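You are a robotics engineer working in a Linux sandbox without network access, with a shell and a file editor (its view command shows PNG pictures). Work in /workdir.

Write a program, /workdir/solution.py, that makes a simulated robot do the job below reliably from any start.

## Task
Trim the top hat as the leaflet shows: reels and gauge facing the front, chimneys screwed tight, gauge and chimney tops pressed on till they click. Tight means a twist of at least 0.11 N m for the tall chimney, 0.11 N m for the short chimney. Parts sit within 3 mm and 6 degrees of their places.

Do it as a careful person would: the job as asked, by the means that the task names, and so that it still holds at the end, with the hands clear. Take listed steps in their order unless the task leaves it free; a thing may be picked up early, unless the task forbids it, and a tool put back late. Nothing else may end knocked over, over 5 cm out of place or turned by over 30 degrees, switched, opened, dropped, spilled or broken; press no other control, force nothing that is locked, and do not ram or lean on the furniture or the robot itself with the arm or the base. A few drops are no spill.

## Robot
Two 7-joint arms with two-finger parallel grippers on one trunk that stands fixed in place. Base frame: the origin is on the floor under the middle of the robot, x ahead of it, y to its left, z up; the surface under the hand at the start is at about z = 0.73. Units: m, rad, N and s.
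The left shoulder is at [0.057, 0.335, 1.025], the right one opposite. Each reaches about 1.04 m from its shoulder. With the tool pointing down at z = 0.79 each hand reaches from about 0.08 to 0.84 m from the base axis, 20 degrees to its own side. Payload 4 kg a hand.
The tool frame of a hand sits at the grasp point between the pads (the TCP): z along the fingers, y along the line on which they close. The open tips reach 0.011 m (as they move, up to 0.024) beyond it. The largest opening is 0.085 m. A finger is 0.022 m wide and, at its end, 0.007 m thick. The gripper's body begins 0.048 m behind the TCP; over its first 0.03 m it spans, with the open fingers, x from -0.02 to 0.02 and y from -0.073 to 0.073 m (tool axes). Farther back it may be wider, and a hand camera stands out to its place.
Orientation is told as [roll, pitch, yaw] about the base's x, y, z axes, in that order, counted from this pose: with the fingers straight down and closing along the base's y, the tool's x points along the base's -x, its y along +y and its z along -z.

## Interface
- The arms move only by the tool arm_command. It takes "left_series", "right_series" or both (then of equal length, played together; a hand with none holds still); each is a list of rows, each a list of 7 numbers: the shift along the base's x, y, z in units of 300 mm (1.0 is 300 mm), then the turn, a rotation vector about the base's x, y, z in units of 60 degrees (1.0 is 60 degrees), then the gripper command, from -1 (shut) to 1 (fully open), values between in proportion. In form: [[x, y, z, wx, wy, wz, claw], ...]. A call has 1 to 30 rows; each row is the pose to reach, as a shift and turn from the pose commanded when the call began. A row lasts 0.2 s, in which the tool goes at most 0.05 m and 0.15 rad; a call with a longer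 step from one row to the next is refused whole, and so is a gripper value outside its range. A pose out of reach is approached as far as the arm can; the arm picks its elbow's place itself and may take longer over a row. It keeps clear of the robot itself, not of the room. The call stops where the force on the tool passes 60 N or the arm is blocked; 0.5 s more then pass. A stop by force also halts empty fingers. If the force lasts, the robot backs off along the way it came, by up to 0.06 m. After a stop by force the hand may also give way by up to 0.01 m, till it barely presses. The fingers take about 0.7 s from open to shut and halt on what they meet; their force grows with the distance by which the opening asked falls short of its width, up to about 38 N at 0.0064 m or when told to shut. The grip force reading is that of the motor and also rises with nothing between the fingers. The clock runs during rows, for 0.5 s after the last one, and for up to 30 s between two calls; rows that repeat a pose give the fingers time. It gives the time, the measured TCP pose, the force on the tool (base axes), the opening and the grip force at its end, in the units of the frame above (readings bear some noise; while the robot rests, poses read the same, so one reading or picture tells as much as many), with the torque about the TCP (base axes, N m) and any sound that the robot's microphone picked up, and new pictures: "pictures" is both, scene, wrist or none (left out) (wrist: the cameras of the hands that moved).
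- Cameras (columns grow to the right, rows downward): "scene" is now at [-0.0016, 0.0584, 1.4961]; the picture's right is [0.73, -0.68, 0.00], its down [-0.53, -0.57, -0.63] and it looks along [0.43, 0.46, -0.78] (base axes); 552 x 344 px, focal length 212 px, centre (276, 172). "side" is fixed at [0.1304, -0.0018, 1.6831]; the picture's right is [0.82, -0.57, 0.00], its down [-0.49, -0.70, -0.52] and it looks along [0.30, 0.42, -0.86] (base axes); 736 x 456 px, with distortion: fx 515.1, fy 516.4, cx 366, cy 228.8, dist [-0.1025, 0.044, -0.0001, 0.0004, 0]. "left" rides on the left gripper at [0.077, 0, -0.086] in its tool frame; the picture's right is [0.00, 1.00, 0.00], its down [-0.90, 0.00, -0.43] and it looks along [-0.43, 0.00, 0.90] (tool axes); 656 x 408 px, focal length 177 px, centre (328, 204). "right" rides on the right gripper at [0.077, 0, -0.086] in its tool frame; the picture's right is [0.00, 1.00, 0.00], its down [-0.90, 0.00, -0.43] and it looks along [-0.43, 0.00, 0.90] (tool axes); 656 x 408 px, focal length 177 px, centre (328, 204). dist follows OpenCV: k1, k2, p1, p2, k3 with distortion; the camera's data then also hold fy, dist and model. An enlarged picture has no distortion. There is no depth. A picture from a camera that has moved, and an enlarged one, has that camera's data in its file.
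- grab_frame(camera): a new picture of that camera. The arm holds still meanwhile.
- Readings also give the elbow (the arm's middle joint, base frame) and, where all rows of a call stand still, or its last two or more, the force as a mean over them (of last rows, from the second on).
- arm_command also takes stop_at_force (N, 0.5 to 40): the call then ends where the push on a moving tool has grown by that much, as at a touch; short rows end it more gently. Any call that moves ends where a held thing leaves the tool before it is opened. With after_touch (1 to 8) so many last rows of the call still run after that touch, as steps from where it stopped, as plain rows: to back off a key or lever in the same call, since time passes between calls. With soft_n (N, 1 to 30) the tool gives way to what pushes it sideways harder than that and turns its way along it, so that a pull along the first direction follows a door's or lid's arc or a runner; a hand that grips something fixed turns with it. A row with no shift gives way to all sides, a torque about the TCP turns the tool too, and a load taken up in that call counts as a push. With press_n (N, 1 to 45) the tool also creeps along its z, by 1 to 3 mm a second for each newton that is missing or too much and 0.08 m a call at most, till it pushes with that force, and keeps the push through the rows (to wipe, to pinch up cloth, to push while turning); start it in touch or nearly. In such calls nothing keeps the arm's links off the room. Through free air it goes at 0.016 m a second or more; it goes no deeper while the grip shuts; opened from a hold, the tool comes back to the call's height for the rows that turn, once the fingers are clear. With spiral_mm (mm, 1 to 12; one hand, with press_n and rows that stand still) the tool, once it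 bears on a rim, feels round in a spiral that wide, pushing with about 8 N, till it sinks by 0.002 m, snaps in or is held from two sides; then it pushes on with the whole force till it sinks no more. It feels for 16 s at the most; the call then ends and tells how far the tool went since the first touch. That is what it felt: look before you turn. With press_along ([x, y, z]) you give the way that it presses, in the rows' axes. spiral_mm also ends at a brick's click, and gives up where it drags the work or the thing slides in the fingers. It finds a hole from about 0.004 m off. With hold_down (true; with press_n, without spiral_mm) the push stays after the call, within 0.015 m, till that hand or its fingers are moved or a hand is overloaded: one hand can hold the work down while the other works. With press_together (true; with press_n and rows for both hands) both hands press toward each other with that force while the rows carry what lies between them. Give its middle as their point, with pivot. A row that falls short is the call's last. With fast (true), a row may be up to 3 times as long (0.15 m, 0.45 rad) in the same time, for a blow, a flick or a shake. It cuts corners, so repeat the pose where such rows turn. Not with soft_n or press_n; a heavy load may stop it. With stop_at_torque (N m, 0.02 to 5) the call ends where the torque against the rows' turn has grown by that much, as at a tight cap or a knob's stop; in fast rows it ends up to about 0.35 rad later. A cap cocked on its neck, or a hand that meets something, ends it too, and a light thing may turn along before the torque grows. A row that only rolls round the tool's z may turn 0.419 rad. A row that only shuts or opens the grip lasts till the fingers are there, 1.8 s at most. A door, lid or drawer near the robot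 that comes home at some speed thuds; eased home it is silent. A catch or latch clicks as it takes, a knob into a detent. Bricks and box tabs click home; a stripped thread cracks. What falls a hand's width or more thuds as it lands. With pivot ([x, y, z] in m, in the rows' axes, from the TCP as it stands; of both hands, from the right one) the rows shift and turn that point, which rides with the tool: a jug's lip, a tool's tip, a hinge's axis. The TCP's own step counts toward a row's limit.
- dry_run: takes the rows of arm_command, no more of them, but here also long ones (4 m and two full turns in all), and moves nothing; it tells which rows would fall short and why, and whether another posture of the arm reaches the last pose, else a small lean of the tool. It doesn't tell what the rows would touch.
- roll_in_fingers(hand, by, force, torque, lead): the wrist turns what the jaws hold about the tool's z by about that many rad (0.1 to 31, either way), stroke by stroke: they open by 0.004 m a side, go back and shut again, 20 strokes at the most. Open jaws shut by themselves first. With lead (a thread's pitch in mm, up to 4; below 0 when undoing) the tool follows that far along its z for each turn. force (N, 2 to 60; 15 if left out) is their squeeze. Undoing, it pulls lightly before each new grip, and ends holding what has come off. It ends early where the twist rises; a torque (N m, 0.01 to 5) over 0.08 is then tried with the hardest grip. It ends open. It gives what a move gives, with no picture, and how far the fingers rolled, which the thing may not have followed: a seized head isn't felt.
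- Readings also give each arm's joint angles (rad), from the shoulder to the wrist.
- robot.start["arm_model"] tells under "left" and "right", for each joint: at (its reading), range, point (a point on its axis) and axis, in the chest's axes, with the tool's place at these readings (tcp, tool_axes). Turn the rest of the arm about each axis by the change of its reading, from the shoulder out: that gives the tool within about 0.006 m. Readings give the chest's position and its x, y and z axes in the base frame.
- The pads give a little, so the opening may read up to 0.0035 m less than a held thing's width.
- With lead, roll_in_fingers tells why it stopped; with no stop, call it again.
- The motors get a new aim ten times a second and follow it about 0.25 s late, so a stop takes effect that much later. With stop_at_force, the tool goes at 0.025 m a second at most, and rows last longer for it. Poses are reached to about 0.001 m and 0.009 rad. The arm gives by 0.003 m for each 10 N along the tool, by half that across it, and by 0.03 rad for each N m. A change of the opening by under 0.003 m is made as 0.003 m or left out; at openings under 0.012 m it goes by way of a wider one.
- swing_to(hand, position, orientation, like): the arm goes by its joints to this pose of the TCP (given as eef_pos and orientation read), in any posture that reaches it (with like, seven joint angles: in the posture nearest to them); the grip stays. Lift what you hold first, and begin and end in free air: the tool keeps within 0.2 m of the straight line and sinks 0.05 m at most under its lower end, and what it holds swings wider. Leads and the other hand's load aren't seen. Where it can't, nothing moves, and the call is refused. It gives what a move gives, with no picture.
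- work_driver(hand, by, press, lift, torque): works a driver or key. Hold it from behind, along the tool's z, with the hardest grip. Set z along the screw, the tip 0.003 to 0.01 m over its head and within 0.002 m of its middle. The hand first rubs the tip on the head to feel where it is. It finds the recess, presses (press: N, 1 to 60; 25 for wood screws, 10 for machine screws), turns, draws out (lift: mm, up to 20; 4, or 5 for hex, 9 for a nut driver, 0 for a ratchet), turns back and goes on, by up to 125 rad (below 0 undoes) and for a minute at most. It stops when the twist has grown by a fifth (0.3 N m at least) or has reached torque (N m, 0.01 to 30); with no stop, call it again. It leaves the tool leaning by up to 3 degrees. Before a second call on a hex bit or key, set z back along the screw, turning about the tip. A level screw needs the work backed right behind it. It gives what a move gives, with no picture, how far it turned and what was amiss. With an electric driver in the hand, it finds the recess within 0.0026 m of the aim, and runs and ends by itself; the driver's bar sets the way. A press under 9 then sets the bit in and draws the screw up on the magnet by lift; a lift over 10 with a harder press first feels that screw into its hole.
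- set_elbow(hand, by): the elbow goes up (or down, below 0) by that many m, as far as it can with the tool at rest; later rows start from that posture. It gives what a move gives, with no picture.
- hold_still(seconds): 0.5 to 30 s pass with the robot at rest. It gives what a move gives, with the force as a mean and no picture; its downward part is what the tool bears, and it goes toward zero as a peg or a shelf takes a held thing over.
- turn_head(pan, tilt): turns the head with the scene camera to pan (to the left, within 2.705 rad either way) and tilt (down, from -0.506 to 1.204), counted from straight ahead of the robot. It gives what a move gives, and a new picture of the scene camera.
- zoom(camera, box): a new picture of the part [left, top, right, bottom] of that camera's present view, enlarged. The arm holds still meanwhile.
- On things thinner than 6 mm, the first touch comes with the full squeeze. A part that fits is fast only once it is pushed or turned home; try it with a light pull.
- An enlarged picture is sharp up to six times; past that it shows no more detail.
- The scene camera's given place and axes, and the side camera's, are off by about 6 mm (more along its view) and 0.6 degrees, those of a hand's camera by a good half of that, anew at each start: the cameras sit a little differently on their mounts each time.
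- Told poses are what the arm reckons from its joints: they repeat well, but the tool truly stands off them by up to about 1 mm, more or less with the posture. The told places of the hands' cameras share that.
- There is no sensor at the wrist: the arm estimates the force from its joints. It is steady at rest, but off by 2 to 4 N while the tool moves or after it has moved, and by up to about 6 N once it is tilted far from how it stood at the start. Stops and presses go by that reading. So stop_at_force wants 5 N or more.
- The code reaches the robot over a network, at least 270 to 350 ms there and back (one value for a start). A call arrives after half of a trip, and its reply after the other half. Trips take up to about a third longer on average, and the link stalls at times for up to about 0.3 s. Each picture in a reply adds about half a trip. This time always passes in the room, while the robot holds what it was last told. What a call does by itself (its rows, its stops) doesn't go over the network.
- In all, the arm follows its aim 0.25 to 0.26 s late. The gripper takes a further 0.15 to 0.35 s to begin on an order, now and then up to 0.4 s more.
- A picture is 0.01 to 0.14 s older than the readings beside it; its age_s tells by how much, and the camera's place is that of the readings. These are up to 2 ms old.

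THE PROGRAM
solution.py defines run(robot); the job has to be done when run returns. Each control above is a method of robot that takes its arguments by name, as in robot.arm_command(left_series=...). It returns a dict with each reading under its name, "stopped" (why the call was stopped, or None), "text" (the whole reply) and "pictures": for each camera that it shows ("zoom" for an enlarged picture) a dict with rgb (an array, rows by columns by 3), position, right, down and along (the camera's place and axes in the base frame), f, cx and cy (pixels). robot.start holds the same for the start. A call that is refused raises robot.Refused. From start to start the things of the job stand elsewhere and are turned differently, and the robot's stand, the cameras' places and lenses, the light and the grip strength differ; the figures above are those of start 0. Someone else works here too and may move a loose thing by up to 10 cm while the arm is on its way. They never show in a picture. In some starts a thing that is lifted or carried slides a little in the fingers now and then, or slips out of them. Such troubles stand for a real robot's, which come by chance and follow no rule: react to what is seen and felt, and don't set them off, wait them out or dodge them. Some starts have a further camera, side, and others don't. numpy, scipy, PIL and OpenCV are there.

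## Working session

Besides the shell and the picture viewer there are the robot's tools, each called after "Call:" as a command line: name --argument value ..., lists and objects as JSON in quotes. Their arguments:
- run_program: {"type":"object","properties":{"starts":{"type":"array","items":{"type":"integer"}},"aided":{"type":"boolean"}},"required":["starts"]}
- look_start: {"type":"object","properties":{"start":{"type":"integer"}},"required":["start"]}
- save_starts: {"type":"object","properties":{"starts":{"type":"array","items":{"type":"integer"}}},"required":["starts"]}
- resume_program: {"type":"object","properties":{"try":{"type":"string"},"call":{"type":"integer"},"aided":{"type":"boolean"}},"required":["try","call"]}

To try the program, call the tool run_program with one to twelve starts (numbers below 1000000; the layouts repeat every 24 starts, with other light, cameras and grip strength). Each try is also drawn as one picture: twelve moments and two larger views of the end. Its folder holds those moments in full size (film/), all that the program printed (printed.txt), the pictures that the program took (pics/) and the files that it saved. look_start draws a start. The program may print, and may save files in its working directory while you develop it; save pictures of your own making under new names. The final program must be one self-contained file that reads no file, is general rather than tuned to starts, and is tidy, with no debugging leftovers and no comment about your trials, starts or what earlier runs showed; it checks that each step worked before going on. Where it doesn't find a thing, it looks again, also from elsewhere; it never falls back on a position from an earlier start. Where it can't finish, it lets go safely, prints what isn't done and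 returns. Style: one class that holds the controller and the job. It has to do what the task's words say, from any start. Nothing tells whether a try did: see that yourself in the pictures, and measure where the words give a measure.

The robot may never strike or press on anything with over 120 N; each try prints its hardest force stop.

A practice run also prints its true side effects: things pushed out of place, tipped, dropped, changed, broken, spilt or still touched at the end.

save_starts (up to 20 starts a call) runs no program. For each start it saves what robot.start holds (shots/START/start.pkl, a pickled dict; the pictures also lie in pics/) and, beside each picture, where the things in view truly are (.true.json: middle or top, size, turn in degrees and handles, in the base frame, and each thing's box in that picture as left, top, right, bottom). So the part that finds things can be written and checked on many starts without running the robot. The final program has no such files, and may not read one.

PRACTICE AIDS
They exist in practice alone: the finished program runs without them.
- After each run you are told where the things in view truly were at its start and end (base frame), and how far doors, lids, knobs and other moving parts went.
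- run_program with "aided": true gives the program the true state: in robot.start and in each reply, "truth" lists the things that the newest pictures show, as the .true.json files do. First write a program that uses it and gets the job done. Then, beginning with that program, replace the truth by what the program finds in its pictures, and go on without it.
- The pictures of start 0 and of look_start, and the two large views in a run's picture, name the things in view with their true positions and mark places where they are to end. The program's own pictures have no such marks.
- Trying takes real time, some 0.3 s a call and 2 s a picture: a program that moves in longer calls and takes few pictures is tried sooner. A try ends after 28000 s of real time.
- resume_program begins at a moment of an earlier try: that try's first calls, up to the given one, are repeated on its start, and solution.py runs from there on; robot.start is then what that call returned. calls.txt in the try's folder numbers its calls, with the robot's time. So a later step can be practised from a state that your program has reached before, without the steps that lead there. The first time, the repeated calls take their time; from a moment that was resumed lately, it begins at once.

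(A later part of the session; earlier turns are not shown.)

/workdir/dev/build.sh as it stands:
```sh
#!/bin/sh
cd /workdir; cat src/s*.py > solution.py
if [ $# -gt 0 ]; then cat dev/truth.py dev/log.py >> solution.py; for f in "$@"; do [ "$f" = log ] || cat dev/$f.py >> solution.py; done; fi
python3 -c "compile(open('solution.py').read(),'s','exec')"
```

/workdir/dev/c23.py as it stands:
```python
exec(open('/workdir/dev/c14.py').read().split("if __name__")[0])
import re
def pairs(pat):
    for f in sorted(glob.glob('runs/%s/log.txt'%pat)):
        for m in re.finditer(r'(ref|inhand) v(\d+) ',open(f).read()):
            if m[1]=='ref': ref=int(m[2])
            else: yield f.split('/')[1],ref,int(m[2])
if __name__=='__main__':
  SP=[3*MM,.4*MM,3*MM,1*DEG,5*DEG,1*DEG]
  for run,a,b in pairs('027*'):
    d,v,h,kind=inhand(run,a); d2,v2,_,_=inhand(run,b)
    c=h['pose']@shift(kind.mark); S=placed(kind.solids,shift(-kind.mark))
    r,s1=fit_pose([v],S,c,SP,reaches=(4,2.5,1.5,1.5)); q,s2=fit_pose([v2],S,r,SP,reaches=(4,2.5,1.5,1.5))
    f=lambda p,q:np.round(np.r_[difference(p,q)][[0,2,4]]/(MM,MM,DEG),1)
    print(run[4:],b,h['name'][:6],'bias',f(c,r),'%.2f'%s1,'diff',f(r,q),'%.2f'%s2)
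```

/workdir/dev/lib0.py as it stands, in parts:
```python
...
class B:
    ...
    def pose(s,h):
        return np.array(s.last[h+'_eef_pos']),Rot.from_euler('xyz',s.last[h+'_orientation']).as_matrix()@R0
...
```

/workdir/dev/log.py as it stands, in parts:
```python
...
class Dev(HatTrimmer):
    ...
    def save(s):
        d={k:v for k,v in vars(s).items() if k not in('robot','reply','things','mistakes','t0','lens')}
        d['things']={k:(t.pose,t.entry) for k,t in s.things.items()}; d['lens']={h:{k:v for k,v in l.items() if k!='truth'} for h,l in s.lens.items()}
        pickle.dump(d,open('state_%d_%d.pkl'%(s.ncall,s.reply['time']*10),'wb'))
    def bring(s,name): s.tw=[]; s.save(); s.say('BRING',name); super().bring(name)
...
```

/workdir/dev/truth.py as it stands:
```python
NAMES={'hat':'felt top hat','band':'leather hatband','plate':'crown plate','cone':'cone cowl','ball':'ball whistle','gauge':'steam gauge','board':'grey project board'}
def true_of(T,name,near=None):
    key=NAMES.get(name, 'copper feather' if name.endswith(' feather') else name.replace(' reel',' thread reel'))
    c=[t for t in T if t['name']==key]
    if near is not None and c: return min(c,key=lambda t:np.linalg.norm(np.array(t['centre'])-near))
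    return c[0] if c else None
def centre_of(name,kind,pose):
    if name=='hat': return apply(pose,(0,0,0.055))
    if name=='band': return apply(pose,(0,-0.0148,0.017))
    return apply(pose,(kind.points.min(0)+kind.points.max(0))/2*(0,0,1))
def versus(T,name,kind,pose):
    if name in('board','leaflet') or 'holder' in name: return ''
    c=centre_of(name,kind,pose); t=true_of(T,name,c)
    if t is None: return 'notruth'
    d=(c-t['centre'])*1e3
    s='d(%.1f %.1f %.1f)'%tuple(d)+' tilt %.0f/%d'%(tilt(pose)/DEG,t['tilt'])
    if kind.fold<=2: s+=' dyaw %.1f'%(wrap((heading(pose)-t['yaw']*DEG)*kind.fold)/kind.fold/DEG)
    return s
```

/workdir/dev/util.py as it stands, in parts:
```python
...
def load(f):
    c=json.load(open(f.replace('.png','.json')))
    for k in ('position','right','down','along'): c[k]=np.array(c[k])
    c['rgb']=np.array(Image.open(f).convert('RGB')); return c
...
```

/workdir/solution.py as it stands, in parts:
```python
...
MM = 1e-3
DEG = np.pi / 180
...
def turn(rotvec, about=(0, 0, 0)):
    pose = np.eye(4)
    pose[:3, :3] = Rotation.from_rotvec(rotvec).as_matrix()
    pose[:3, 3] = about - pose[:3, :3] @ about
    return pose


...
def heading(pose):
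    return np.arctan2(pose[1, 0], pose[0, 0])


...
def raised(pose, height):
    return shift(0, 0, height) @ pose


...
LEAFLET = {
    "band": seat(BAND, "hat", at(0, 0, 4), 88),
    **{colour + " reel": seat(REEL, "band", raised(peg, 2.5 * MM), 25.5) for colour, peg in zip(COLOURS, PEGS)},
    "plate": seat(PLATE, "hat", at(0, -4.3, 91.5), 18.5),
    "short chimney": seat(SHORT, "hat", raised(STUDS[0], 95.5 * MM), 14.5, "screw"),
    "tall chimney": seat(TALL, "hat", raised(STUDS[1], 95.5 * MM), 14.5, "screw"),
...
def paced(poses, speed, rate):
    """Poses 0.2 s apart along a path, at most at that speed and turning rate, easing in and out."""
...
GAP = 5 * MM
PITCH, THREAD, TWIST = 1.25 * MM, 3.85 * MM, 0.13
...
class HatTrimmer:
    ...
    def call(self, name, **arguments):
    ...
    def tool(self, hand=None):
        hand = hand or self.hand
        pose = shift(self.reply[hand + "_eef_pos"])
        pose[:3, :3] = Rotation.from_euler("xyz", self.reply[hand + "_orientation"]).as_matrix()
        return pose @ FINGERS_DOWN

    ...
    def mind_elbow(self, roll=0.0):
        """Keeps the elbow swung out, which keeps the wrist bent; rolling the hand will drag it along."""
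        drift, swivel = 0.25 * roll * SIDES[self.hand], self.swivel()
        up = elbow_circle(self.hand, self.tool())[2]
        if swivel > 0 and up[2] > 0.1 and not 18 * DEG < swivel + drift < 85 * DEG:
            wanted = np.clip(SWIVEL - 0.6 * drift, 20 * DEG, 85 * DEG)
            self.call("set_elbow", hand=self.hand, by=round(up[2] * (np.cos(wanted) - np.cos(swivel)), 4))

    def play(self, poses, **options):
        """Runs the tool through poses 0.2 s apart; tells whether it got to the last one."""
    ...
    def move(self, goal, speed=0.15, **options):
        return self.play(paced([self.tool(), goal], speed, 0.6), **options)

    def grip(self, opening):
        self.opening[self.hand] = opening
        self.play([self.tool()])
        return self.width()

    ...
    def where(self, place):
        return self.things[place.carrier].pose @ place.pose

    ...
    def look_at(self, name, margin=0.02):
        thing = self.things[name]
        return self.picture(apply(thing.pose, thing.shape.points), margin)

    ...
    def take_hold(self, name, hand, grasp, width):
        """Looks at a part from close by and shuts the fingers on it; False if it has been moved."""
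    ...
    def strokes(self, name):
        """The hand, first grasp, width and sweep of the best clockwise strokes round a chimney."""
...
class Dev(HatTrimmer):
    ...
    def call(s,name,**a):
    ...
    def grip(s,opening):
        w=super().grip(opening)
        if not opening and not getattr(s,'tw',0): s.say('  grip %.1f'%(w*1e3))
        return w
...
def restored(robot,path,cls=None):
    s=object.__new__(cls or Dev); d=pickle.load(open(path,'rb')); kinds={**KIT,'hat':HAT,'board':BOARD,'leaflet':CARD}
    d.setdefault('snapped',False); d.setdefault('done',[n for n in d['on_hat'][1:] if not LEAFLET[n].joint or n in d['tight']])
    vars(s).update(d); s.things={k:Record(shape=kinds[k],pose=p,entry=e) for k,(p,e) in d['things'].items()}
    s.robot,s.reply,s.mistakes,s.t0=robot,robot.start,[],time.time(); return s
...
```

```bash
cd /workdir; for r in 028_start7 029_start7; do echo == $r; cat runs/$r/printed.txt | cut -c1-330 | head -50; done; cat dev/x4.py | head -50; grep -n "SCREW\|twist\|stroke" runs/027_start7/log.txt | head -20
```

```text
== 028_start7
start hat -98.0 [0.403, 0.551, 0.794] chim -132.0 0.868 yaw -85.3 z 0.8619 F [3.5, -0.2, 0.9] Mz -0.02 w 0.0277 25.1 [] 
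turn hat -98.0 [0.403, 0.551, 0.794] chim -134.0 0.868 yaw -92.8 z 0.8622 F [1.1, -0.8, -1.8] Mz 0.13 w 0.0281 24.8 [] 
turn hat -98.0 [0.403, 0.551, 0.794] chim -134.0 0.868 yaw -100.8 z 0.8622 F [1.2, -2.7, 1.0] Mz 0.08 w 0.0281 24.3 [] 
turn hat -98.0 [0.403, 0.552, 0.794] chim -134.0 0.868 yaw -109.1 z 0.8622 F [1.4, -2.3, -0.3] Mz 0.22 w 0.0277 24.4 [] 
turn hat -98.0 [0.403, 0.552, 0.794] chim -134.0 0.868 yaw -116.6 z 0.8619 F [-1.2, -4.2, -0.6] Mz 0.23 w 0.027 24.9 [] 
open hat -98.0 [0.404, 0.552, 0.794] chim -134.0 0.868 yaw -116.9 z 0.8618 F [0.5, -0.8, 0.6] Mz -0.01 w 0.038 0.0 [] 
shut hat -98.0 [0.404, 0.552, 0.794] chim -134.0 0.868 yaw -85.1 z 0.8622 F [3.5, -2.3, 0.0] Mz 0.19 w 0.0274 24.9 [] 
press hat -98.0 [0.403, 0.553, 0.794] chim -136.0 0.867 yaw -85.1 z 0.8617 F [2.4, -1.4, 2.3] Mz 0.12 w 0.0274 25.2 [] 
turn hat -98.0 [0.403, 0.553, 0.794] chim -146.0 0.867 yaw -93.2 z 0.8617 F [0.9, -1.2, 8.2] Mz -0.01 w 0.027 24.8 [] 
turn hat -98.0 [0.403, 0.553, 0.794] chim -153.0 0.867 yaw -100.9 z 0.8615 F [1.6, -0.6, 5.1] Mz -0.11 w 0.027 24.5 [] 
turn hat -98.0 [0.403, 0.554, 0.794] chim -162.0 0.867 yaw -108.9 z 0.8614 F [-2.6, 1.5, 2.2] Mz 0.06 w 0.027 24.6 [] 
turn hat -98.0 [0.404, 0.554, 0.794] chim -170.0 0.867 yaw -117.1 z 0.8615 F [0.0, 0.3, 1.7] Mz 0.15 w 0.027 25.0 [] 
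turn hat -98.0 [0.404, 0.553, 0.794] chim -178.0 0.867 yaw -125.1 z 0.8614 F [-0.1, 0.9, 3.1] Mz 0.25 w 0.027 25.0 [] 
turn hat -99.0 [0.405, 0.553, 0.794] chim 174.0 0.867 yaw -132.9 z 0.8613 F [-2.6, -0.1, 4.3] Mz 0.14 w 0.027 24.9 [] 
open hat -99.0 [0.405, 0.553, 0.794] chim 174.0 0.867 yaw -133.1 z 0.8611 F [-1.6, -2.2, 1.4] Mz 0.12 w 0.038 0.1 [] 
roll 0.12 hat -98.0 [0.405, 0.554, 0.794] chim 174.0 0.867 yaw -96.1 z 0.8627 F [1.6, -1.4, -1.1] Mz 0.02 w 0.0422 0.0 ['stopped: the twist at the wrist rose to the torque asked for'] the twist at the wrist rose to the torque asked for
['fingers rolled: 0.035', 'strokes: 2', 'stopped: the twist at the wrist rose to the torque asked for']
roll 0.20 hat -98.0 [0.406, 0.555, 0.794] chim 174.0 0.867 yaw -97.0 z 0.8634 F [0.3, -1.3, 0.7] Mz -0.04 w 0.041 0.0 ['stopped: the twist at the wrist rose to the torque asked for'] the twist at the wrist rose to the torque asked for
['fingers rolled: 0.0', 'strokes: 2', 'stopped: the twist at the wrist rose to the torque asked for']
roll 0.30 hat -102.0 [0.406, 0.555, 0.794] chim 170.0 0.867 yaw -154.6 z 0.8638 F [0.2, -1.3, 0.5] Mz -0.02 w 0.041 0.0 [] 
['fingers rolled: 0.995', 'strokes: 1']
shut hat -102.0 [0.406, 0.555, 0.794] chim 170.0 0.867 yaw -154.6 z 0.8639 F [0.2, -2.1, 2.4] Mz 0.05 w 0.0281 24.7 [] 
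press hat -102.0 [0.406, 0.555, 0.794] chim 170.0 0.867 yaw -154.5 z 0.8637 F [0.9, -1.6, 8.3] Mz -0.02 w 0.0281 25.1 [] 
turn hat -102.0 [0.407, 0.555, 0.793] chim 155.0 0.867 yaw -169.4 z 0.8634 F [-0.8, 1.1, 10.1] Mz 0.12 w 0.0281 24.6 [] 
turn hat -102.0 [0.407, 0.555, 0.793] chim 141.0 0.867 yaw 175.7 z 0.8633 F [1.5, 2.0, 5.3] Mz 0.22 w 0.0281 25.1 [] 
turn hat -103.0 [0.407, 0.554, 0.793] chim 126.0 0.867 yaw 160.8 z 0.8627 F [2.3, 1.2, 0.7] Mz 0.01 w 0.0281 24.4 [] 
turn hat -103.0 [0.407, 0.553, 0.793] chim 111.0 0.867 yaw 146.0 z 0.8625 F [4.9, 3.5, 3.4] Mz 0.11 w 0.0281 25.1 [] 
turn hat -103.0 [0.406, 0.552, 0.793] chim 97.0 0.867 yaw 131.1 z 0.8626 F [4.5, 3.1, 6.1] Mz 0.18 w 0.0281 24.6 [] 
turn hat -104.0 [0.405, 0.549, 0.793] chim 83.0 0.866 yaw 115.9 z 0.8622 F [3.0, 0.5, 4.4] Mz 0.08 w 0.0281 24.7 [] 
== 029_start7
start hat 0.793 cone 0.897 4 z 0.9283 F [-1.3, 0.1, 1.5] w 0.0334 [] stopped in row 5 (left hand): the force on the tool changed by as much as was asked; the commanded pose now lies on the row's line, as far along as the tool got
down hat 0.793 cone 0.896 4 z 0.9274 F [-1.0, -0.2, 1.8] w 0.0334 [] 
down hat 0.793 cone 0.895 4 z 0.9257 F [-0.5, 1.4, 0.9] w 0.0334 [] 
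down hat 0.793 cone 0.893 4 z 0.9243 F [-0.7, -0.1, 0.9] w 0.0334 [] 
down hat 0.793 cone 0.892 4 z 0.9228 F [0.4, -1.1, 0.8] w 0.0334 [] 
down hat 0.793 cone 0.891 4 z 0.9225 F [0.1, -1.4, 3.9] w 0.0334 [] 
down hat 0.793 cone 0.891 4 z 0.922 F [-2.0, -1.8, 8.1] w 0.0334 [] 
down hat 0.793 cone 0.891 4 z 0.9218 F [-5.9, -3.4, 13.2] w 0.0334 [] 
down hat 0.793 cone 0.89 4 z 0.9212 F [-7.4, -4.5, 15.5] w 0.0334 [] 
down hat 0.793 cone 0.89 5 z 0.9209 F [-6.5, -5.2, 15.6] w 0.0334 [] 
down hat 0.793 cone 0.89 6 z 0.9204 F [-7.7, -5.3, 19.3] w 0.0331 [] 
down hat 0.793 cone 0.89 5 z 0.9186 F [-6.7, -7.0, 20.1] w 0.0331 [] 
down hat 0.793 cone 0.891 5 z 0.9177 F [-9.7, -7.0, 20.8] w 0.0331 [] 
down hat 0.793 cone 0.891 5 z 0.9159 F [-9.0, -7.5, 20.6] w 0.0331 [] 
dict_keys(['stopped', 'text', 'time', 'left_eef_pos', 'left_orientation', 'left_wrist_force', 'left_moment', 'left_gripper_width', 'left_finger_force', 'left_joint angles', 'left_elbow', 'right_eef_pos', 'right_orientation', 'right_wrist_force', 'right_moment', 'right_gripper_width', 'right_finger_force', 'right_joint angles', '
def _pick(s,name,move):
    if not s.take_hold(name, move.hand, move.grasp, move.width): return False
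    thing = s.things[name]; pose = inverse(s.tool()) @ thing.pose; pose[1, 3] = inverse(move.grasp)[1, 3]
    s.held = Record(name=name, pose=pose, width=move.width, handle=12 * MM * Z)
    _look(s,'ref')
    s.move(raised(s.tool(), thing.entry + 0.012), 0.06); return True
def _look(s,tag='inhand'):
    h=s.held; k=s.things[h.name].shape; s.picture(apply(s.tool()@h.pose,k.points),0.012); P=s.tool()@h.pose
    c=centre_of(h.name,k,P); t=true_of(s.fresh,h.name,c)
    s.say('  %s v%d'%(tag,s.n),t and 'true-est world %s tool %s tilt %d/%.0f'%(np.round((t['centre']-c)*1e3,1),np.round((t['centre']-c)@s.tool()[:3,:3]*1e3,1),t['tilt'],tilt(P)/DEG))
Dev.pick=_pick; Dev.look_in_hand=_look; PATIENCE=2
122:[177|353] SCREW short chimney
162:[249|518] SCREW tall chimney
```

```bash
cd /workdir; grep -n "roll_in" runs/028_start7/solution.py | cut -c1-260; cat > dev/x6.py <<'EOF'
def run(robot):
    import glob,os
    now=robot.start['time']
    F=sorted(glob.glob('/workdir/runs/*/state_*_*.pkl'),key=lambda f:(round(abs(int(f[:-4].split('_')[-1])-int(now*10))/3),-os.path.getmtime(f))); print('resumed from',F[0],now)
    s=restored(robot,F[0]); DEV.append(s); name='short chimney'
    if name not in s.on_hat:
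        s.things[name].pose=raised(s.where(LEAFLET[name]),THREAD); s.on_hat.append(name); s.turns[name]=0.
    def tr(tag,x=''):
        r=s.reply; s.look_at(name,0.05); T={t['name']:t for t in s.fresh}; h,c=T['felt top hat'],T[name]; t=s.tool()
        print(tag,'t%.0f'%r['time'],'hat',h['yaw'],h['centre'],h['tilt'],'rel',(c['yaw']-h['yaw'])%360,c['centre'][2],'| yaw %.1f roll %.1f'%(heading(t)/DEG,np.arcsin(t[2,1])/DEG),np.round(t[:3,3],4),'j7 %.2f'%r[s.hand+'_joint angles'][6],'F',r[s.hand+'_wrist_force'],'Mz',r[s.hand+'_moment'][2],r[s.hand+'_finger_force'],x)
    def roll(by,tq,force=20):
        r=s.call('roll_in_fingers',hand=s.hand,by=by,force=force,torque=tq,lead=1.25)
        tr('roll %.2f %.2f'%(by,tq),[r.get('fingers rolled'),r.get('strokes'),r['stopped']]); return r
    hand,grasp,width,sweep=s.strokes(name); thing=s.things[name]
    while not s.take_hold(name,hand,grasp,width): pass
    tr('start','lean %.0f sweep %.0f'%(np.arccos(min(1,-s.tool()[2,2]))/DEG,sweep/DEG))
    start,axis=thing.pose@grasp,thing.pose[:3,3]
    def stroke(angle,sink): return [raised(turn(-Z*angle*share,axis)@start,-sink*share) for share in np.linspace(0,1,int(angle/0.1)+2)]
    if -s.tool()[2,2]>0.995:
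        for tq in (0.05,0.08,0.11,0.14,0.17,0.2,0.25):
            for _ in range(4):
                if roll(14 if tq==0.05 else 3,tq)['stopped']: break
    else:
        done=0
        while done<2.74:
            angle=min(sweep,(2.75-done)*2*np.pi); sink=PITCH*angle/2/np.pi
            s.play(paced(stroke(angle,sink),0.2,0.66)); done+=angle/2/np.pi; s.grip(width+2*GAP); start=raised(start,-sink)
            s.play(paced(stroke(angle,0)[::-1],0.2,0.66)); s.mind_elbow(angle/2); s.grip(0); tr('own %.2f'%done)
        s.grip(width+2*GAP); s.play(paced(stroke(sweep/2,0),0.2,0.66)); mid=s.tool(); n=0
        for k in range(14):
            s.opening[s.hand]=width+2*GAP; s.move(mid@turn(-Z*0.15)); r=roll(0.3,0.14); mid=raised(mid,-0.06*MM); n+=bool(r['stopped'])
            if n==3: break
EOF
dev/build.sh log x6; grep -n "zoom\|roll" runs/032_start2/calls.txt | sed -n '68,72p' | cut -c1-100; ls runs/032_start2/state_*
```

```text
16:        r=robot.roll_in_fingers(hand='left',by=1.0,force=15,torque=tq,lead=1.25); tr('roll %.2f'%tq,r); print([l for l in r['text'].split('\n') if re.search('rolled|strokes|stopped',l)])
179:179 346.0 s zoom
180:180 347.2 s zoom
185:185 354.5 s zoom
187:187 356.6 s zoom
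191:191 362.7 s zoom
runs/032_start2/state_104_2231.pkl
runs/032_start2/state_119_2485.pkl
runs/032_start2/state_134_2723.pkl
runs/032_start2/state_149_2982.pkl
runs/032_start2/state_164_3229.pkl
runs/032_start2/state_185_3541.pkl
runs/032_start2/state_236_4250.pkl
runs/032_start2/state_251_4466.pkl
runs/032_start2/state_45_1205.pkl
runs/032_start2/state_60_1534.pkl
runs/032_start2/state_89_1992.pkl
```

Call:
resume_program --try "032_start0" --call 157 --aided true

```text
start 0: the program ran to its end; ended at 508 s after 22 calls; force stops 0; side effects: none; picture: runs/033_start0/film.png
truly, at the start (base frame, m): felt top hat middle [0.45, 0.5, 0.794], turned -90.0 degrees; leather hatband middle [0.45, 0.874, 0.756], turned 45.0 degrees; red thread reel middle [0.306, 0.231, 0.757], turned -172.0 degrees; yellow thread reel middle [0.325, 0.35, 0.757], turned -90.0 degrees; green thread reel middle [0.33, 0.17, 0.757], turned -90.0 degrees; blue thread reel middle [0.308, 0.3, 0.757], turned -67.0 degrees; purple thread reel middle [0.385, 0.195, 0.757], turned -90.0 degrees; copper feather middle [0.575, 0.245, 0.8], turned -90.0 degrees; copper feather middle [0.575, 0.185, 0.8], turned -90.0 degrees; crown plate middle [0.476, 0.275, 0.748], turned -90.0 degrees; tall chimney middle [0.51, 0.175, 0.773], turned -90.0 degrees; cone cowl middle [0.481, 0.114, 0.751], turned -6.0 degrees; short chimney middle [0.445, 0.175, 0.762], turned -90.0 degrees; ball whistle middle [0.266, 0.521, 0.743], turned -118.0 degrees; steam gauge middle [0.57, 0.32, 0.769], turned -90.0 degrees; grey project board middle [0.45, 0.5, 0.746], turned -90.0 degrees
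truly, at the end (base frame, m): felt top hat middle [0.456, 0.494, 0.794], turned -95.0 degrees; leather hatband middle [0.441, 0.497, 0.76], turned -95.0 degrees; red thread reel middle [0.394, 0.591, 0.764], turned -94.0 degrees; yellow thread reel middle [0.358, 0.554, 0.764], turned -1.0 degrees; green thread reel middle [0.343, 0.506, 0.764], turned 11.0 degrees; blue thread reel middle [0.35, 0.456, 0.764], turned 93.0 degrees; purple thread reel middle [0.378, 0.413, 0.764], turned -146.0 degrees; copper feather middle [0.575, 0.245, 0.8], turned -90.0 degrees; copper feather middle [0.575, 0.185, 0.8], turned -90.0 degrees; crown plate middle [0.451, 0.495, 0.84], turned -96.0 degrees; tall chimney middle [0.51, 0.175, 0.773], turned -90.0 degrees; cone cowl middle [0.481, 0.114, 0.751], turned -6.0 degrees; short chimney middle [0.468, 0.458, 0.857], turned -82.0 degrees; ball whistle middle [0.266, 0.521, 0.743], turned -118.0 degrees; steam gauge middle [0.57, 0.32, 0.769], turned -90.0 degrees; grey project board middle [0.45, 0.5, 0.746], turned -90.0 degrees
resumed from /workdir/runs/027_start6/state_156_3269.pkl 327.0
start t339 hat -90.0 [0.45, 0.499, 0.794] 0 rel 29.0 0.861 | yaw 77.6 roll 0.3 [0.466  0.4647 0.8655] j7 -1.63 F [2.5, -0.2, 0.8] Mz 0.31 37.8 lean 0 sweep 210
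roll 14.00 0.05 t392 hat -90.0 [0.45, 0.499, 0.794] 0 rel 310.0 0.858 | yaw 175.6 roll -0.2 [0.4658 0.4649 0.863 ] j7 2.76 F [0.3, -0.3, -0.1] Mz 0.06 0.0 [13.998, 5, None]
roll 14.00 0.05 t432 hat -91.0 [0.45, 0.498, 0.794] 0 rel 31.0 0.857 | yaw -52.2 roll -0.3 [0.4658 0.4645 0.8621] j7 0.95 F [-0.3, -0.1, 1.1] Mz 0.08 0.0 [4.904, 4, 'the twist at the wrist rose to the torque asked for']
roll 3.00 0.08 t444 hat -91.0 [0.45, 0.498, 0.794] 0 rel 21.0 0.857 | yaw -57.0 roll -0.1 [0.4659 0.4645 0.8621] j7 1.02 F [0.2, 0.1, 0.4] Mz 0.26 0.0 [0.035, 2, 'the twist at the wrist rose to the torque asked for']
roll 3.00 0.11 t457 hat -91.0 [0.451, 0.497, 0.794] 0 rel 14.0 0.857 | yaw -59.8 roll 0.0 [0.466  0.464  0.8621] j7 1.06 F [-0.7, -0.4, 0.4] Mz 0.1 0.1 [0.035, 2, 'the twist at the wrist rose to the torque asked for']
roll 3.00 0.14 t470 hat -91.0 [0.452, 0.496, 0.794] 0 rel 13.0 0.857 | yaw -60.9 roll -0.1 [0.4668 0.463  0.8621] j7 1.07 F [0.3, 0.4, -0.1] Mz 0.16 0.1 [0.0, 2, 'the twist at the wrist rose to the torque asked for']
roll 3.00 0.17 t482 hat -91.0 [0.453, 0.495, 0.794] 0 rel 12.0 0.857 | yaw -61.5 roll 0.0 [0.4674 0.462  0.8622] j7 1.08 F [-0.6, -0.6, 0.2] Mz 0.07 0.0 [0.017, 2, 'the twist at the wrist rose to the torque asked for']
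roll 3.00 0.20 t495 hat -95.0 [0.454, 0.495, 0.794] 0 rel 15.0 0.857 | yaw -62.5 roll -0.0 [0.4671 0.4609 0.8624] j7 1.10 F [-0.1, -0.6, -0.2] Mz -0.08 0.0 [0.017, 2, 'the twist at the wrist rose to the torque asked for']
roll 3.00 0.25 t508 hat -95.0 [0.456, 0.494, 0.794] 0 rel 13.0 0.857 | yaw -65.0 roll 0.0 [0.4674 0.4602 0.8623] j7 1.13 F [0.7, -0.6, 0.7] Mz -0.01 0.1 [0.017, 2, 'the twist at the wrist rose to the torque asked for']
```

Call:
resume_program --try "032_start2" --call 185 --aided true

```text
start 2: the program crashed; ended at 373 s after 8 calls; force stops 0; side effects: none; picture: runs/034_start2/film.png
truly, at the start (base frame, m): felt top hat middle [0.742, 0.106, 0.794], turned -135.0 degrees; leather hatband middle [0.957, 0.319, 0.756], turned -81.0 degrees; red thread reel middle [0.459, -0.006, 0.757], turned 82.0 degrees; yellow thread reel middle [0.548, 0.088, 0.757], turned -135.0 degrees; green thread reel middle [0.424, -0.043, 0.757], turned -135.0 degrees; blue thread reel middle [0.506, 0.046, 0.757], turned -135.0 degrees; purple thread reel middle [0.483, -0.076, 0.757], turned 142.0 degrees; copper feather middle [0.651, -0.163, 0.8], turned -135.0 degrees; copper feather middle [0.608, -0.205, 0.8], turned -135.0 degrees; crown plate middle [0.602, -0.072, 0.748], turned -135.0 degrees; tall chimney middle [0.555, -0.166, 0.773], turned -135.0 degrees; cone cowl middle [0.428, -0.121, 0.751], turned -159.0 degrees; short chimney middle [0.509, -0.12, 0.762], turned -135.0 degrees; ball whistle middle [0.444, 0.078, 0.743], turned -68.0 degrees; steam gauge middle [0.7, -0.106, 0.769], turned -135.0 degrees
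truly, at the end (base frame, m): felt top hat middle [0.743, 0.105, 0.794], turned -135.0 degrees; leather hatband middle [0.731, 0.116, 0.76], turned -136.0 degrees; red thread reel middle [0.756, 0.217, 0.764], turned 63.0 degrees; yellow thread reel middle [0.706, 0.213, 0.764], turned -147.0 degrees; green thread reel middle [0.663, 0.187, 0.764], turned -91.0 degrees; blue thread reel middle [0.634, 0.144, 0.764], turned -70.0 degrees; purple thread reel middle [0.628, 0.094, 0.764], turned -136.0 degrees; copper feather middle [0.651, -0.163, 0.8], turned -135.0 degrees; copper feather middle [0.608, -0.205, 0.8], turned -135.0 degrees; crown plate middle [0.741, 0.109, 0.84], turned -135.0 degrees; tall chimney middle [0.555, -0.166, 0.773], turned -135.0 degrees; cone cowl middle [0.428, -0.121, 0.751], turned -159.0 degrees; short chimney middle [0.73, 0.07, 0.861], turned -99.0 degrees; ball whistle middle [0.444, 0.078, 0.743], turned -68.0 degrees; steam gauge middle [0.7, -0.106, 0.769], turned -135.0 degrees
resumed from /workdir/runs/032_start1/state_163_3546.pkl 354.5
Traceback (most recent call last):
  File "solution.py", line 1919, in run
    while not s.take_hold(name,hand,grasp,width): pass
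              ~~~~~~~~~~~^^^^^^^^^^^^^^^^^^^^^^^
  File "solution.py", line 1424, in take_hold
    raise Trouble(f"the fingers didn't get hold of the {name}")
<run_path>.Trouble: the fingers didn't get hold of the short chimney
```

```bash
cd /workdir; python3 - <<'EOF'
import re
p='dev/log.py'; s=open(p).read()
a=s.index("def run(robot):")
s=s[:a]+'''def state_for(robot):
    import glob,os
    now=robot.start['time']; T=[t for t in robot.start.get('truth') or [] if t['name']=='felt top hat']
    F=[f for f in glob.glob('/workdir/runs/*/state_*_*.pkl') if abs(int(f[:-4].split('_')[-1])-now*10)<8]
    def score(f):
        d=pickle.load(open(f,'rb'))
        if 'where_' in d: return (np.linalg.norm(np.subtract(d['where_'],robot.start['left_eef_pos']+robot.start['right_eef_pos']))>0.002,-os.path.getmtime(f))
        return (0.5+(T and np.linalg.norm(d['things']['hat'][0][:2,3]-T[0]['centre'][:2])>0.01),-os.path.getmtime(f))
    f=min(F,key=score); print('resumed from',f,now); return restored(robot,f)
def run(robot):
    DEV.append(state_for(robot) if robot.start['time']>1 else Dev(robot))
    try: DEV[0].run()
    except (Trouble,Quit) as e: print('FAILED',e)
    print('real %.0f s, sim %.0f s, pictures %d'%(time.time()-DEV[0].t0,DEV[0].reply['time'],DEV[0].n))
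'''
s=s.replace("        pickle.dump(d,open('state_","        d['where_']=list(s.reply['left_eef_pos'])+list(s.reply['right_eef_pos']); pickle.dump(d,open('state_")
open(p,'w').write(s)
p='dev/x6.py'; s=open(p).read()
a=s.index("    import glob"); b=s.index("DEV.append(s)")
s=s[:a]+"    s=state_for(robot); "+s[b:]
open(p,'w').write(s)
EOF
rm -f runs/0[012]*/state_*.pkl.old; dev/build.sh log x6; head -5 dev/x6.py
```

```text
def run(robot):
    s=state_for(robot); DEV.append(s); name='short chimney'
    if name not in s.on_hat:
        s.things[name].pose=raised(s.where(LEAFLET[name]),THREAD); s.on_hat.append(name); s.turns[name]=0.
    def tr(tag,x=''):
```

Call:
resume_program --try "032_start2" --call 185 --aided true

```text
start 2: the program ran to its end; ended at 551 s after 72 calls; force stops 0; side effects: none; picture: runs/035_start2/film.png
truly, at the start (base frame, m): felt top hat middle [0.742, 0.106, 0.794], turned -135.0 degrees; leather hatband middle [0.957, 0.319, 0.756], turned -81.0 degrees; red thread reel middle [0.459, -0.006, 0.757], turned 82.0 degrees; yellow thread reel middle [0.548, 0.088, 0.757], turned -135.0 degrees; green thread reel middle [0.424, -0.043, 0.757], turned -135.0 degrees; blue thread reel middle [0.506, 0.046, 0.757], turned -135.0 degrees; purple thread reel middle [0.483, -0.076, 0.757], turned 142.0 degrees; copper feather middle [0.651, -0.163, 0.8], turned -135.0 degrees; copper feather middle [0.608, -0.205, 0.8], turned -135.0 degrees; crown plate middle [0.602, -0.072, 0.748], turned -135.0 degrees; tall chimney middle [0.555, -0.166, 0.773], turned -135.0 degrees; cone cowl middle [0.428, -0.121, 0.751], turned -159.0 degrees; short chimney middle [0.509, -0.12, 0.762], turned -135.0 degrees;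 ball whistle middle [0.444, 0.078, 0.743], turned -68.0 degrees; steam gauge middle [0.7, -0.106, 0.769], turned -135.0 degrees
truly, at the end (base frame, m): felt top hat middle [0.741, 0.102, 0.794], turned -136.0 degrees; leather hatband middle [0.729, 0.113, 0.76], turned -137.0 degrees; red thread reel middle [0.758, 0.214, 0.764], turned 62.0 degrees; yellow thread reel middle [0.707, 0.211, 0.764], turned -148.0 degrees; green thread reel middle [0.663, 0.186, 0.764], turned -92.0 degrees; blue thread reel middle [0.634, 0.143, 0.764], turned -72.0 degrees; purple thread reel middle [0.626, 0.093, 0.764], turned -138.0 degrees; copper feather middle [0.651, -0.163, 0.8], turned -135.0 degrees; copper feather middle [0.608, -0.205, 0.8], turned -135.0 degrees; crown plate middle [0.739, 0.105, 0.84], turned -136.0 degrees; tall chimney middle [0.555, -0.166, 0.773], turned -135.0 degrees; cone cowl middle [0.428, -0.121, 0.751], turned -159.0 degrees; short chimney middle [0.728, 0.067, 0.857], turned -105.0 degrees; ball whistle middle [0.444, 0.078, 0.743], turned -68.0 degrees; steam gauge middle [0.7, -0.106, 0.769], turned -135.0 degrees; grey project board middle [0.743, 0.106, 0.746], turned -135.0 degrees
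61 0.0662 0.8671] j7 -1.45 F [-0.3, -3.2, -0.7] Mz 0.08 34.0 
own 1.12 t406 hat -136.0 [0.741, 0.104, 0.794] 0 rel 356.0 0.859 | yaw 45.2 roll -0.2 [0.7266 0.0688 0.8658] j7 -1.42 F [-3.3, -0.5, 2.2] Mz 0.06 34.5 
own 1.50 t419 hat -136.0 [0.742, 0.106, 0.794] 0 rel 219.0 0.859 | yaw 45.2 roll -0.1 [0.7242 0.0672 0.8665] j7 -1.44 F [-2.9, 1.1, 1.3] Mz 0.15 33.4 
own 1.88 t432 hat -136.0 [0.743, 0.105, 0.794] 0 rel 85.0 0.858 | yaw 45.4 roll -0.1 [0.7256 0.066  0.8653] j7 -1.44 F [0.8, -1.8, -0.4] Mz 0.14 34.0 
own 2.25 t444 hat -136.0 [0.742, 0.104, 0.794] 0 rel 315.0 0.858 | yaw 45.4 roll 0.2 [0.7253 0.0664 0.8651] j7 -1.45 F [-1.0, -0.2, 0.5] Mz -0.16 33.3 
own 2.62 t457 hat -136.0 [0.742, 0.104, 0.794] 0 rel 173.0 0.857 | yaw 45.0 roll -0.1 [0.7252 0.0661 0.8652] j7 -1.43 F [-1.5, 0.8, 0.7] Mz -0.02 33.4 
own 2.75 t465 hat -136.0 [0.742, 0.104, 0.794] 0 rel 127.0 0.857 | yaw 44.9 roll 0.1 [0.725  0.0661 0.8643] j7 -1.43 F [0.4, -2.9, 0.5] Mz -0.1 33.5 
roll 0.30 0.14 t477 hat -136.0 [0.742, 0.104, 0.794] 0 rel 113.0 0.857 | yaw -31.0 roll -2.2 [0.7248 0.0722 0.8639] j7 -0.18 F [0.9, -1.6, 0.4] Mz 0.08 0.1 [0.297, 1, None]
roll 0.30 0.14 t485 hat -136.0 [0.742, 0.104, 0.794] 0 rel 88.0 0.857 | yaw -31.3 roll -2.4 [0.7251 0.0712 0.864 ] j7 -0.14 F [-0.3, -1.1, -0.2] Mz -0.01 0.1 [0.297, 1, None]
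roll 0.30 0.14 t493 hat -136.0 [0.742, 0.104, 0.794] 0 rel 72.0 0.857 | yaw -30.9 roll -1.9 [0.7247 0.0708 0.864 ] j7 -0.10 F [-1.1, 0.2, -0.1] Mz 0.13 0.1 [0.297, 1, None]
roll 0.30 0.14 t500 hat -136.0 [0.742, 0.104, 0.794] 0 rel 52.0 0.857 | yaw -30.9 roll -2.5 [0.7241 0.0712 0.8646] j7 -0.09 F [0.8, -0.3, 1.3] Mz 0.21 0.0 [0.297, 1, None]
roll 0.30 0.14 t508 hat -136.0 [0.742, 0.104, 0.794] 0 rel 37.0 0.857 | yaw -31.4 roll -2.4 [0.7253 0.0706 0.864 ] j7 -0.04 F [0.1, 0.2, -0.2] Mz -0.01 0.1 [0.297, 1, None]
roll 0.30 0.14 t522 hat -136.0 [0.742, 0.103, 0.794] 0 rel 24.0 0.857 | yaw -22.0 roll 0.3 [0.7243 0.0704 0.8644] j7 -0.18 F [-0.5, -0.5, 1.3] Mz 0.1 0.2 [0.035, 2, 'the twist at the wrist rose to the torque asked for']
roll 0.30 0.14 t536 hat -136.0 [0.742, 0.103, 0.794] 0 rel 24.0 0.857 | yaw -22.4 roll -0.3 [0.7244 0.0695 0.8644] j7 -0.18 F [-0.9, -1.5, 1.4] Mz -0.04 0.1 [0.017, 2, 'the twist at the wrist rose to the torque asked for']
roll 0.30 0.14 t550 hat -136.0 [0.741, 0.102, 0.794] 0 rel 31.0 0.857 | yaw -14.2 roll 1.3 [0.7249 0.0684 0.8647] j7 -0.30 F [-0.4, -1.2, -1.4] Mz 0.2 0.1 [0.035, 2, 'the twist at the wrist rose to the torque asked for']
```

```bash
cd /workdir; cat dev/lib.py; cat dev/c24.py; cat dev/c22.py; cat dev/truth.py; ls -d runs/02[2-7]* runs/03*
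```

```text
import sys,glob,pickle,time,json
sys.path.insert(0,'/workdir/dev')
for _f in sorted(glob.glob('/workdir/src/s*.py')): exec(compile(open(_f).read(),_f,'exec'))
from sheet import sheet
from util import load
np.set_printoptions(suppress=True,precision=4,linewidth=160)
def draw(view, items, scale=1, gamma=0.8):
    im=(255*(np.clip(view.rgb,0,255)/255)**gamma).astype(np.uint8)
    im=cv2.resize(im,None,fx=scale,fy=scale,interpolation=cv2.INTER_CUBIC)
    for solids,pose in items:
        P,px,n=seen_edges(view,solids,pose,4)
        for q in px[inside(view,px,0)]:
            x,y=((q+0.5)*scale).astype(int); im[y:y+max(1,scale//2+1),x:x+max(1,scale//2+1)]=(0,255,0)
    return im
def loadv(run,k):
    d=pickle.load(open(f'/workdir/runs/{run}/v{k:03d}.pkl','rb')); v=d['view']
    rgb=cv2.imdecode(v['png'],1); cx,cy=v['centre']+0.5
    d['v']=make_view(dict(rgb=rgb,f=v['f'],cx=cx,cy=cy),v['camera'],v['screens']); return d
def rounds(run):
    import re
    return [(int(a),int(b),h) for a,b,h in re.findall(r'round (\d+) (\d+) (\w+)',logof(run))]

import os
def logof(run):
    f=f'/workdir/runs/{run}/log.txt'; return open(f if os.path.exists(f) else f'/workdir/runs/{run}/printed.txt').read()
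def crop(v,pt,half,items,size=200):
    c=project(v,pt); r=half*v.f/np.linalg.norm(pt-v.camera[:3,3])*1.15; k=size/2/r
    im=cv2.warpAffine(v.rgb,np.array([[k,0,size/2-k*c[0]],[0,k,size/2-k*c[1]]]),(size,size),flags=cv2.INTER_CUBIC)
    for solids,pose in items:
        for q in seen_edges(v,solids,pose,5/k)[1]:
            x,y=((q-c)*k+size/2).round().astype(int)
            if 0<=x<size and 0<=y<size: im[y:y+1+size//300,x:x+1+size//300]=(0,255,255)
    return im
exec(open('/workdir/dev/c23.py').read().split("if __name__=='__main__':\n  SP")[0])
for run,a,b in pairs(sys.argv[1]):
    d,v,h,kind=inhand(run,a); d2,v2,_,_=inhand(run,b); t0=time.time()
    m=imprint(v,kind,h['pose']); t1=time.time()
    out=[]
    for pert in (np.eye(4),shift(4*MM,0,-5*MM)@turn(Y*9*DEG,12*MM*Z)):
        q,s=follow(v2,kind,m,pert@h['pose'],12*MM*Z); c=shift(kind.mark)
        out+=[np.round(np.r_[difference(h['pose']@c,q@c)][[0,2,4]]/(MM,MM,DEG),1),'%.2f'%s]
    print(run[4:],b,h['name'][:6],len(m.points),*out,'%.1f %.1f'%(t1-t0,(time.time()-t1)/2))
exec(open('/workdir/dev/lib.py').read()); exec(open('/workdir/dev/truth.py').read())
KINDS={**KIT,'hat':HAT,'board':BOARD,'leaflet':CARD}
ims=[];lab=[]
for a in sys.argv[1:]:
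    run,k=a.split(':'); d=loadv(run,int(k)); v=d['v']
    S=[s for n,(p,e) in d['things'].items() if n not in('board','leaflet',d['held'] and d['held']['name']) for s in placed(KINDS[n].solids,p)]
    if d['held']: S+=placed(KINDS[d['held']['name']].solids,d['tool']@d['held']['pose'])
    S.sort(key=lambda s:-np.linalg.norm(s.middle-v.camera[:3,3]))
    ims.append(draw(v,[(S,np.eye(4))])); lab.append(a+' f%.0f'%v.f)
sheet(ims,'dev/a.png',2,None,lab)
NAMES={'hat':'felt top hat','band':'leather hatband','plate':'crown plate','cone':'cone cowl','ball':'ball whistle','gauge':'steam gauge','board':'grey project board'}
def true_of(T,name,near=None):
    key=NAMES.get(name, 'copper feather' if name.endswith(' feather') else name.replace(' reel',' thread reel'))
    c=[t for t in T if t['name']==key]
    if near is not None and c: return min(c,key=lambda t:np.linalg.norm(np.array(t['centre'])-near))
    return c[0] if c else None
def centre_of(name,kind,pose):
    if name=='hat': return apply(pose,(0,0,0.055))
    if name=='band': return apply(pose,(0,-0.0148,0.017))
    return apply(pose,(kind.points.min(0)+kind.points.max(0))/2*(0,0,1))
def versus(T,name,kind,pose):
    if name in('board','leaflet') or 'holder' in name: return ''
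    c=centre_of(name,kind,pose); t=true_of(T,name,c)
    if t is None: return 'notruth'
    d=(c-t['centre'])*1e3
    s='d(%.1f %.1f %.1f)'%tuple(d)+' tilt %.0f/%d'%(tilt(pose)/DEG,t['tilt'])
    if kind.fold<=2: s+=' dyaw %.1f'%(wrap((heading(pose)-t['yaw']*DEG)*kind.fold)/kind.fold/DEG)
    return s
runs/022_start0
runs/022_start10
runs/022_start11
runs/022_start2
runs/022_start4
runs/022_start7
runs/022_start8
runs/022_start9
runs/023_start0
runs/023_start2
runs/023_start6
runs/023_start7
runs/024_start6
runs/025_start6
runs/026_start6
runs/027_start0
runs/027_start2
runs/027_start6
runs/027_start7
runs/030_start7
runs/031_start7
runs/032_start0
runs/032_start1
runs/032_start2
runs/032_start7
runs/033_start0
runs/034_start2
runs/035_start2
```

```bash
cd /workdir; cat src/s6_find.py
```

```text
# ---------------------------------------------------------------- finding things, and ways to move them

# Rounds of looking: places of the camera, and the spots it takes pictures of (mm on the board).
SURVEY = [([(170, -150), (420, -30), (300, 230)], [(130, -110), (370, -110), (190, 90), (400, 90), (290, 250)]),
          ([(-200, -120), (-300, 70)], [(-320, 0)]),
          ([(-150, -170), (90, -150)], [(-150, -120), (0, -130), (0, 60)]),
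          ([(520, 20), (430, 280)], [(520, -80), (520, 160), (420, 360)]),
          ([(-300, 170), (-420, -80)], [(-340, 240), (-500, 100), (-460, -110)])]
HUES = {"red reel": 2, "yellow reel": 48, "green reel": 115, "blue reel": 224, "purple reel": 297}
LYING_FLAT = np.array([4 * MM, 4 * MM, 0.2 * MM, 0.1 * DEG, 0.1 * DEG, 3 * DEG])
LYING_ANYHOW = np.array([4 * MM, 4 * MM, 1.5 * MM, 4 * DEG, 4 * DEG, 4 * DEG])


def likely_hats(views):
    """The poses at which wide pictures show the outline of a hat best."""
    solids = [rod(140, 0, 5, "felt", rims="top"), HAT.solids[1]]
    offsets, found = grid(0.05, 0.008), []
    for x, y in itertools.product(np.arange(0.25, 1.1, 0.1), np.arange(-0.8, 0.9, 0.1)):
        pose = flat_pose(x, y, BOARD_TOP)
        scores = search(views, solids, [pose], offsets, 0.008)[0]
        found.append((scores.max(), shift(offsets[scores.argmax()]) @ pose))
    poses = []
    for score, pose in sorted(found, key=lambda pair: -pair[0]):
        if score > 0.18 and all(np.linalg.norm(pose[:3, 3] - other[:3, 3]) > 0.08 for other in poses):
            poses.append(pose)
    return poses[:2]


def band_sightings(views, spots, screens):
    """Where the band may lie near the spots: (share of edges that fit, shape, pose, False)."""
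    offsets, found = grid(0.04, 0.004), []
    for tile in np.concatenate([spot + grid(0.16, 0.08) for spot in spots]):
        scores = search(views, BAND.solids[:1], [shift(tile)], offsets, 0.004, screens)[0]
        found.append((scores.max(), shift(tile + offsets[scores.argmax()])))
    score, pose = max(found, key=lambda pair: pair[0])
    if score < 0.15:
        return []
    pose, _ = fit_pose(views, BAND.solids[:1], pose, LYING_FLAT, screens)
    poses = [pose @ at(0, 0, 0, yaw) for yaw in np.arange(0, 360, 1.5)]
    scores = search(views, BAND.solids[1:], poses, grid(2 * MM, 2 * MM), 2 * MM, placed(BAND.solids[:1], pose))
    pose, share = fit_pose(views, BAND.solids, poses[scores.max(1).argmax()], LYING_FLAT, screens)
    return [(share, BAND, flat_pose(*pose[:2, 3], BOARD_TOP, heading(pose)), False)]


def peaks(points, scores, least, most):
    """The points with the highest scores, 2 cm apart at least."""
    spots, scores = [], scores.copy()
    while len(spots) < most and scores.max() > least:
        spots.append(points[scores.argmax()])
        scores[np.linalg.norm(points - spots[-1], axis=1) < 0.02] = -np.inf
    return spots


def busy_spots(views, points, known, most):
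    """The points over which the pictures show edges that run every way and belong to nothing known."""
    total, count = np.zeros((2, len(points)))
    over = points + 0.014 * Z
    for view in views:
        shown = in_sight(view, over, known)
        if not shown.any():
            continue
        middle = np.median(over[shown], 0)
        view = reduced(view, middle, MM)
        grain, scale = view.grain.copy(), view.f / np.linalg.norm(middle - view.camera[:3, 3])
        for solid in view.screens:
            cv2.fillConvexPoly(grain, cv2.convexHull(np.int32(project(view, surface(solid, 0.02)))), (0, 0))
        pixels = project(view, edges(known, view.camera[:3, 3], 2 * MM)[0])
        for pixel in pixels[inside(view, pixels, 0)]:
            cv2.circle(grain, np.int32(pixel + 0.5).tolist(), 3, (0, 0), -1)
        grain *= np.linalg.norm(grain, axis=2, keepdims=True)
        busy = (cv2.GaussianBlur(np.linalg.norm(grain, axis=2), (0, 0), 8 * MM * scale)
                - np.linalg.norm(cv2.GaussianBlur(grain, (0, 0), 8 * MM * scale), axis=2))
        total += shown * np.sqrt(np.maximum(sample(busy, project(view, over)[:, None])[:, 0, 0], 0))
        count += shown
    return peaks(points, total / (count + 0.3), 0.12, most)


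def gleam(view, points):
    """By how much a picture is whiter at the points than anywhere on a ring of a ball's size round them."""
    white = cv2.GaussianBlur(np.log(view.rgb.min(2) + np.float32(30)), (0, 0), 2)
    ring = circle(12 * MM, 0, 6 * MM)[0] @ view.camera[:3, :3].T
    values = sample(white, project(view, points[:, None] + np.vstack([np.zeros(3), ring])))[..., 0]
    return values[:, 0] - values[:, 1:].max(1)


def gleaming_spots(views, points, known, most):
    over = points + 0.023 * Z
    scores = [np.clip(gleam(view, over), 0, 0.2) * in_sight(view, over, known, -2 * MM) for view in views]
    return peaks(points, np.sum(scores, 0), 0.05, most)


def tint(views, points, screens, normals=None, palest=256):
    """The median chroma at points of a surface, as a complex number whose angle is the hue; 0 if unseen."""
    colours = []
    for view in views:
        shown = in_sight(view, points, screens, -1.5 * MM)
        if normals is not None:
            shown &= np.sum(unit(view.camera[:3, 3] - points) * normals, 1) > 0.25
        pixels = sample(view.rgb, project(view, points)[:, None])[shown, 0]
        colours += list(pixels[pixels.min(1) < palest])
    if len(colours) < 5:
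        return 0j
    chroma = np.log(np.array(colours) + 10.0) @ np.exp(2j * np.pi / 3 * np.arange(3))
    return complex(np.median(chroma.real), np.median(chroma.imag))


def reel_name(views, pose, screens):
    """The name of the reel at a pose, after the colour of its thread; None if that isn't to be seen."""
    points = np.concatenate([circle(13 * MM, z * MM, 3 * MM)[0] for z in (10, 14, 18, 22)])
    chroma = tint(views, apply(pose, points), screens + placed(REEL.solids[::2], pose),
                  unit(points * (1, 1, 0)) @ pose[:3, :3].T)
    if abs(chroma) > 0.2:
        return min(HUES, key=lambda name: abs(wrap(np.angle(chroma) - HUES[name] * DEG)))


def face_forward(views, pose, screens):
    """The gauge's pose, turned about if that puts its pale face, not its brass back, where the model has it."""
    disc = apply(DIAL, circle(9 * MM, 7 * MM, 2 * MM)[0])
    poses = [pose, pose @ at(0, 0, 0, 180)]
    return min(poses, key=lambda side: abs(tint(views, apply(side, disc), screens, -side[:3, 1])) or 0.55)


def evidence(views, kind, pose, share, screens):
    """How sure it is that a part is there, by the share of its edges that fit and by its looks.

    The ball mirrors what is round it, so its outline is faint; its white highlight gives it away.
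    """
    if kind is not BALL and kind is not CONE:
        return share
    core = apply(pose, kind.mark + 0.6 * (kind.points - kind.mark))
    chroma = tint(views, core, screens, palest=170)
    if kind is CONE:
        return share * (abs(chroma) > 0.25 and 33 * DEG < np.angle(chroma) < 70 * DEG)
    gleams = [gleam(view, core).max() for view in views if in_sight(view, core, screens).mean() > 0.7]
    return (share + 0.25) * (bool(gleams) and np.median(gleams) > 0.04 and abs(chroma) < 0.45)


def views_of(views, point):
    """From each place of the camera the picture that shows a point best."""
    views = [view for view in views if inside(view, project(view, point), 25)]
    views = sorted(views, key=lambda view: -np.max(abs(project(view, point) / view.size - 0.5)))
    return list({view.camera[:3, 3].round(2).tobytes(): view for view in views}.values())


def part_sightings(views, kinds, spot, lying, screens):
    """The best fits of the kinds at a spot: (evidence, shape, pose, whether in a holder)."""
    screens = [solid for solid in screens if np.linalg.norm(solid.middle - spot) < solid.size + 0.15]
    views = [view for view in views_of(views, spot + 0.014 * Z) if in_sight(view, spot[None] + 0.014 * Z, screens)[0]]
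    offsets, found = grid(0.022 if lying else 0.016, 0.002), []
    for kind in kinds if views else ():
        ways = [(rest, kind.solids) for rest in kind.rests if (tilt(rest) > DEG) == lying]
        if kind.holder and not lying:
            ways = [(np.eye(4), kind.holder.solids + kind.solids)]
        for rest, solids in ways:
            count = 1 if kind.fold > 2 and not lying else 48 if kind is PLATE else 24
            poses = [shift(spot) @ at(0, 0, 0, 360 * k / count) @ rest for k in range(count)]
            scores = search(views, solids, poses, offsets, 0.002, screens)
            scores[:, np.linalg.norm(offsets, axis=1) > 0.01] *= kind is not BALL
            which, where = np.unravel_index(scores.argmax(), scores.shape)
            found.append((scores.max(), kind, solids, shift(offsets[where]) @ poses[which]))
    sightings = []
    for score, kind, solids, pose in sorted(found, key=lambda entry: -entry[0])[:3]:
        if score > 0.15 or kind is BALL:
            spread = LYING_ANYHOW * (1, 1, 2, 1, 1, 1.5) if lying or kind is PLATE else LYING_FLAT * (1, 1, 1, 1, 1, 3)
            pose, share = fit_pose(views, solids, pose, spread, screens)
            pose = face_forward(views, pose, screens) if kind is GAUGE else pose
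            share = evidence(views, kind, pose, share, screens) - 0.1 * (len(views) < 2) - 0.08 * (lying and kind is BALL)
            sightings.append((share, kind, pose, solids is not kind.solids))
    return sightings


def cheapest_chain(cost, penalty=5.0, most=3):
    """The cheapest moves (from, to, hold) from node 0 to node 1, given each hold's cost at each node."""
    to_go = np.where(np.arange(len(cost)) == 1, 0.0, np.inf)
    levels = []
    for _ in range(most if len(cost) > 2 else 1):
        arrive = cost + to_go[:, None]
        ends, leave = arrive.argmin(0), cost + arrive.min(0)
        holds, to_go = leave.argmin(1), leave.min(1) + penalty
        levels.append((ends, holds, to_go[0]))
        to_go[:2] = np.inf
    count = int(np.argmin([level[2] for level in levels]))
    if np.isinf(levels[count][2]):
        return []
    chain, node = [], 0
    for ends, holds, _ in levels[count::-1]:
        chain.append((node, ends[holds[node]], holds[node]))
        node = chain[-1][1]
    return chain
```

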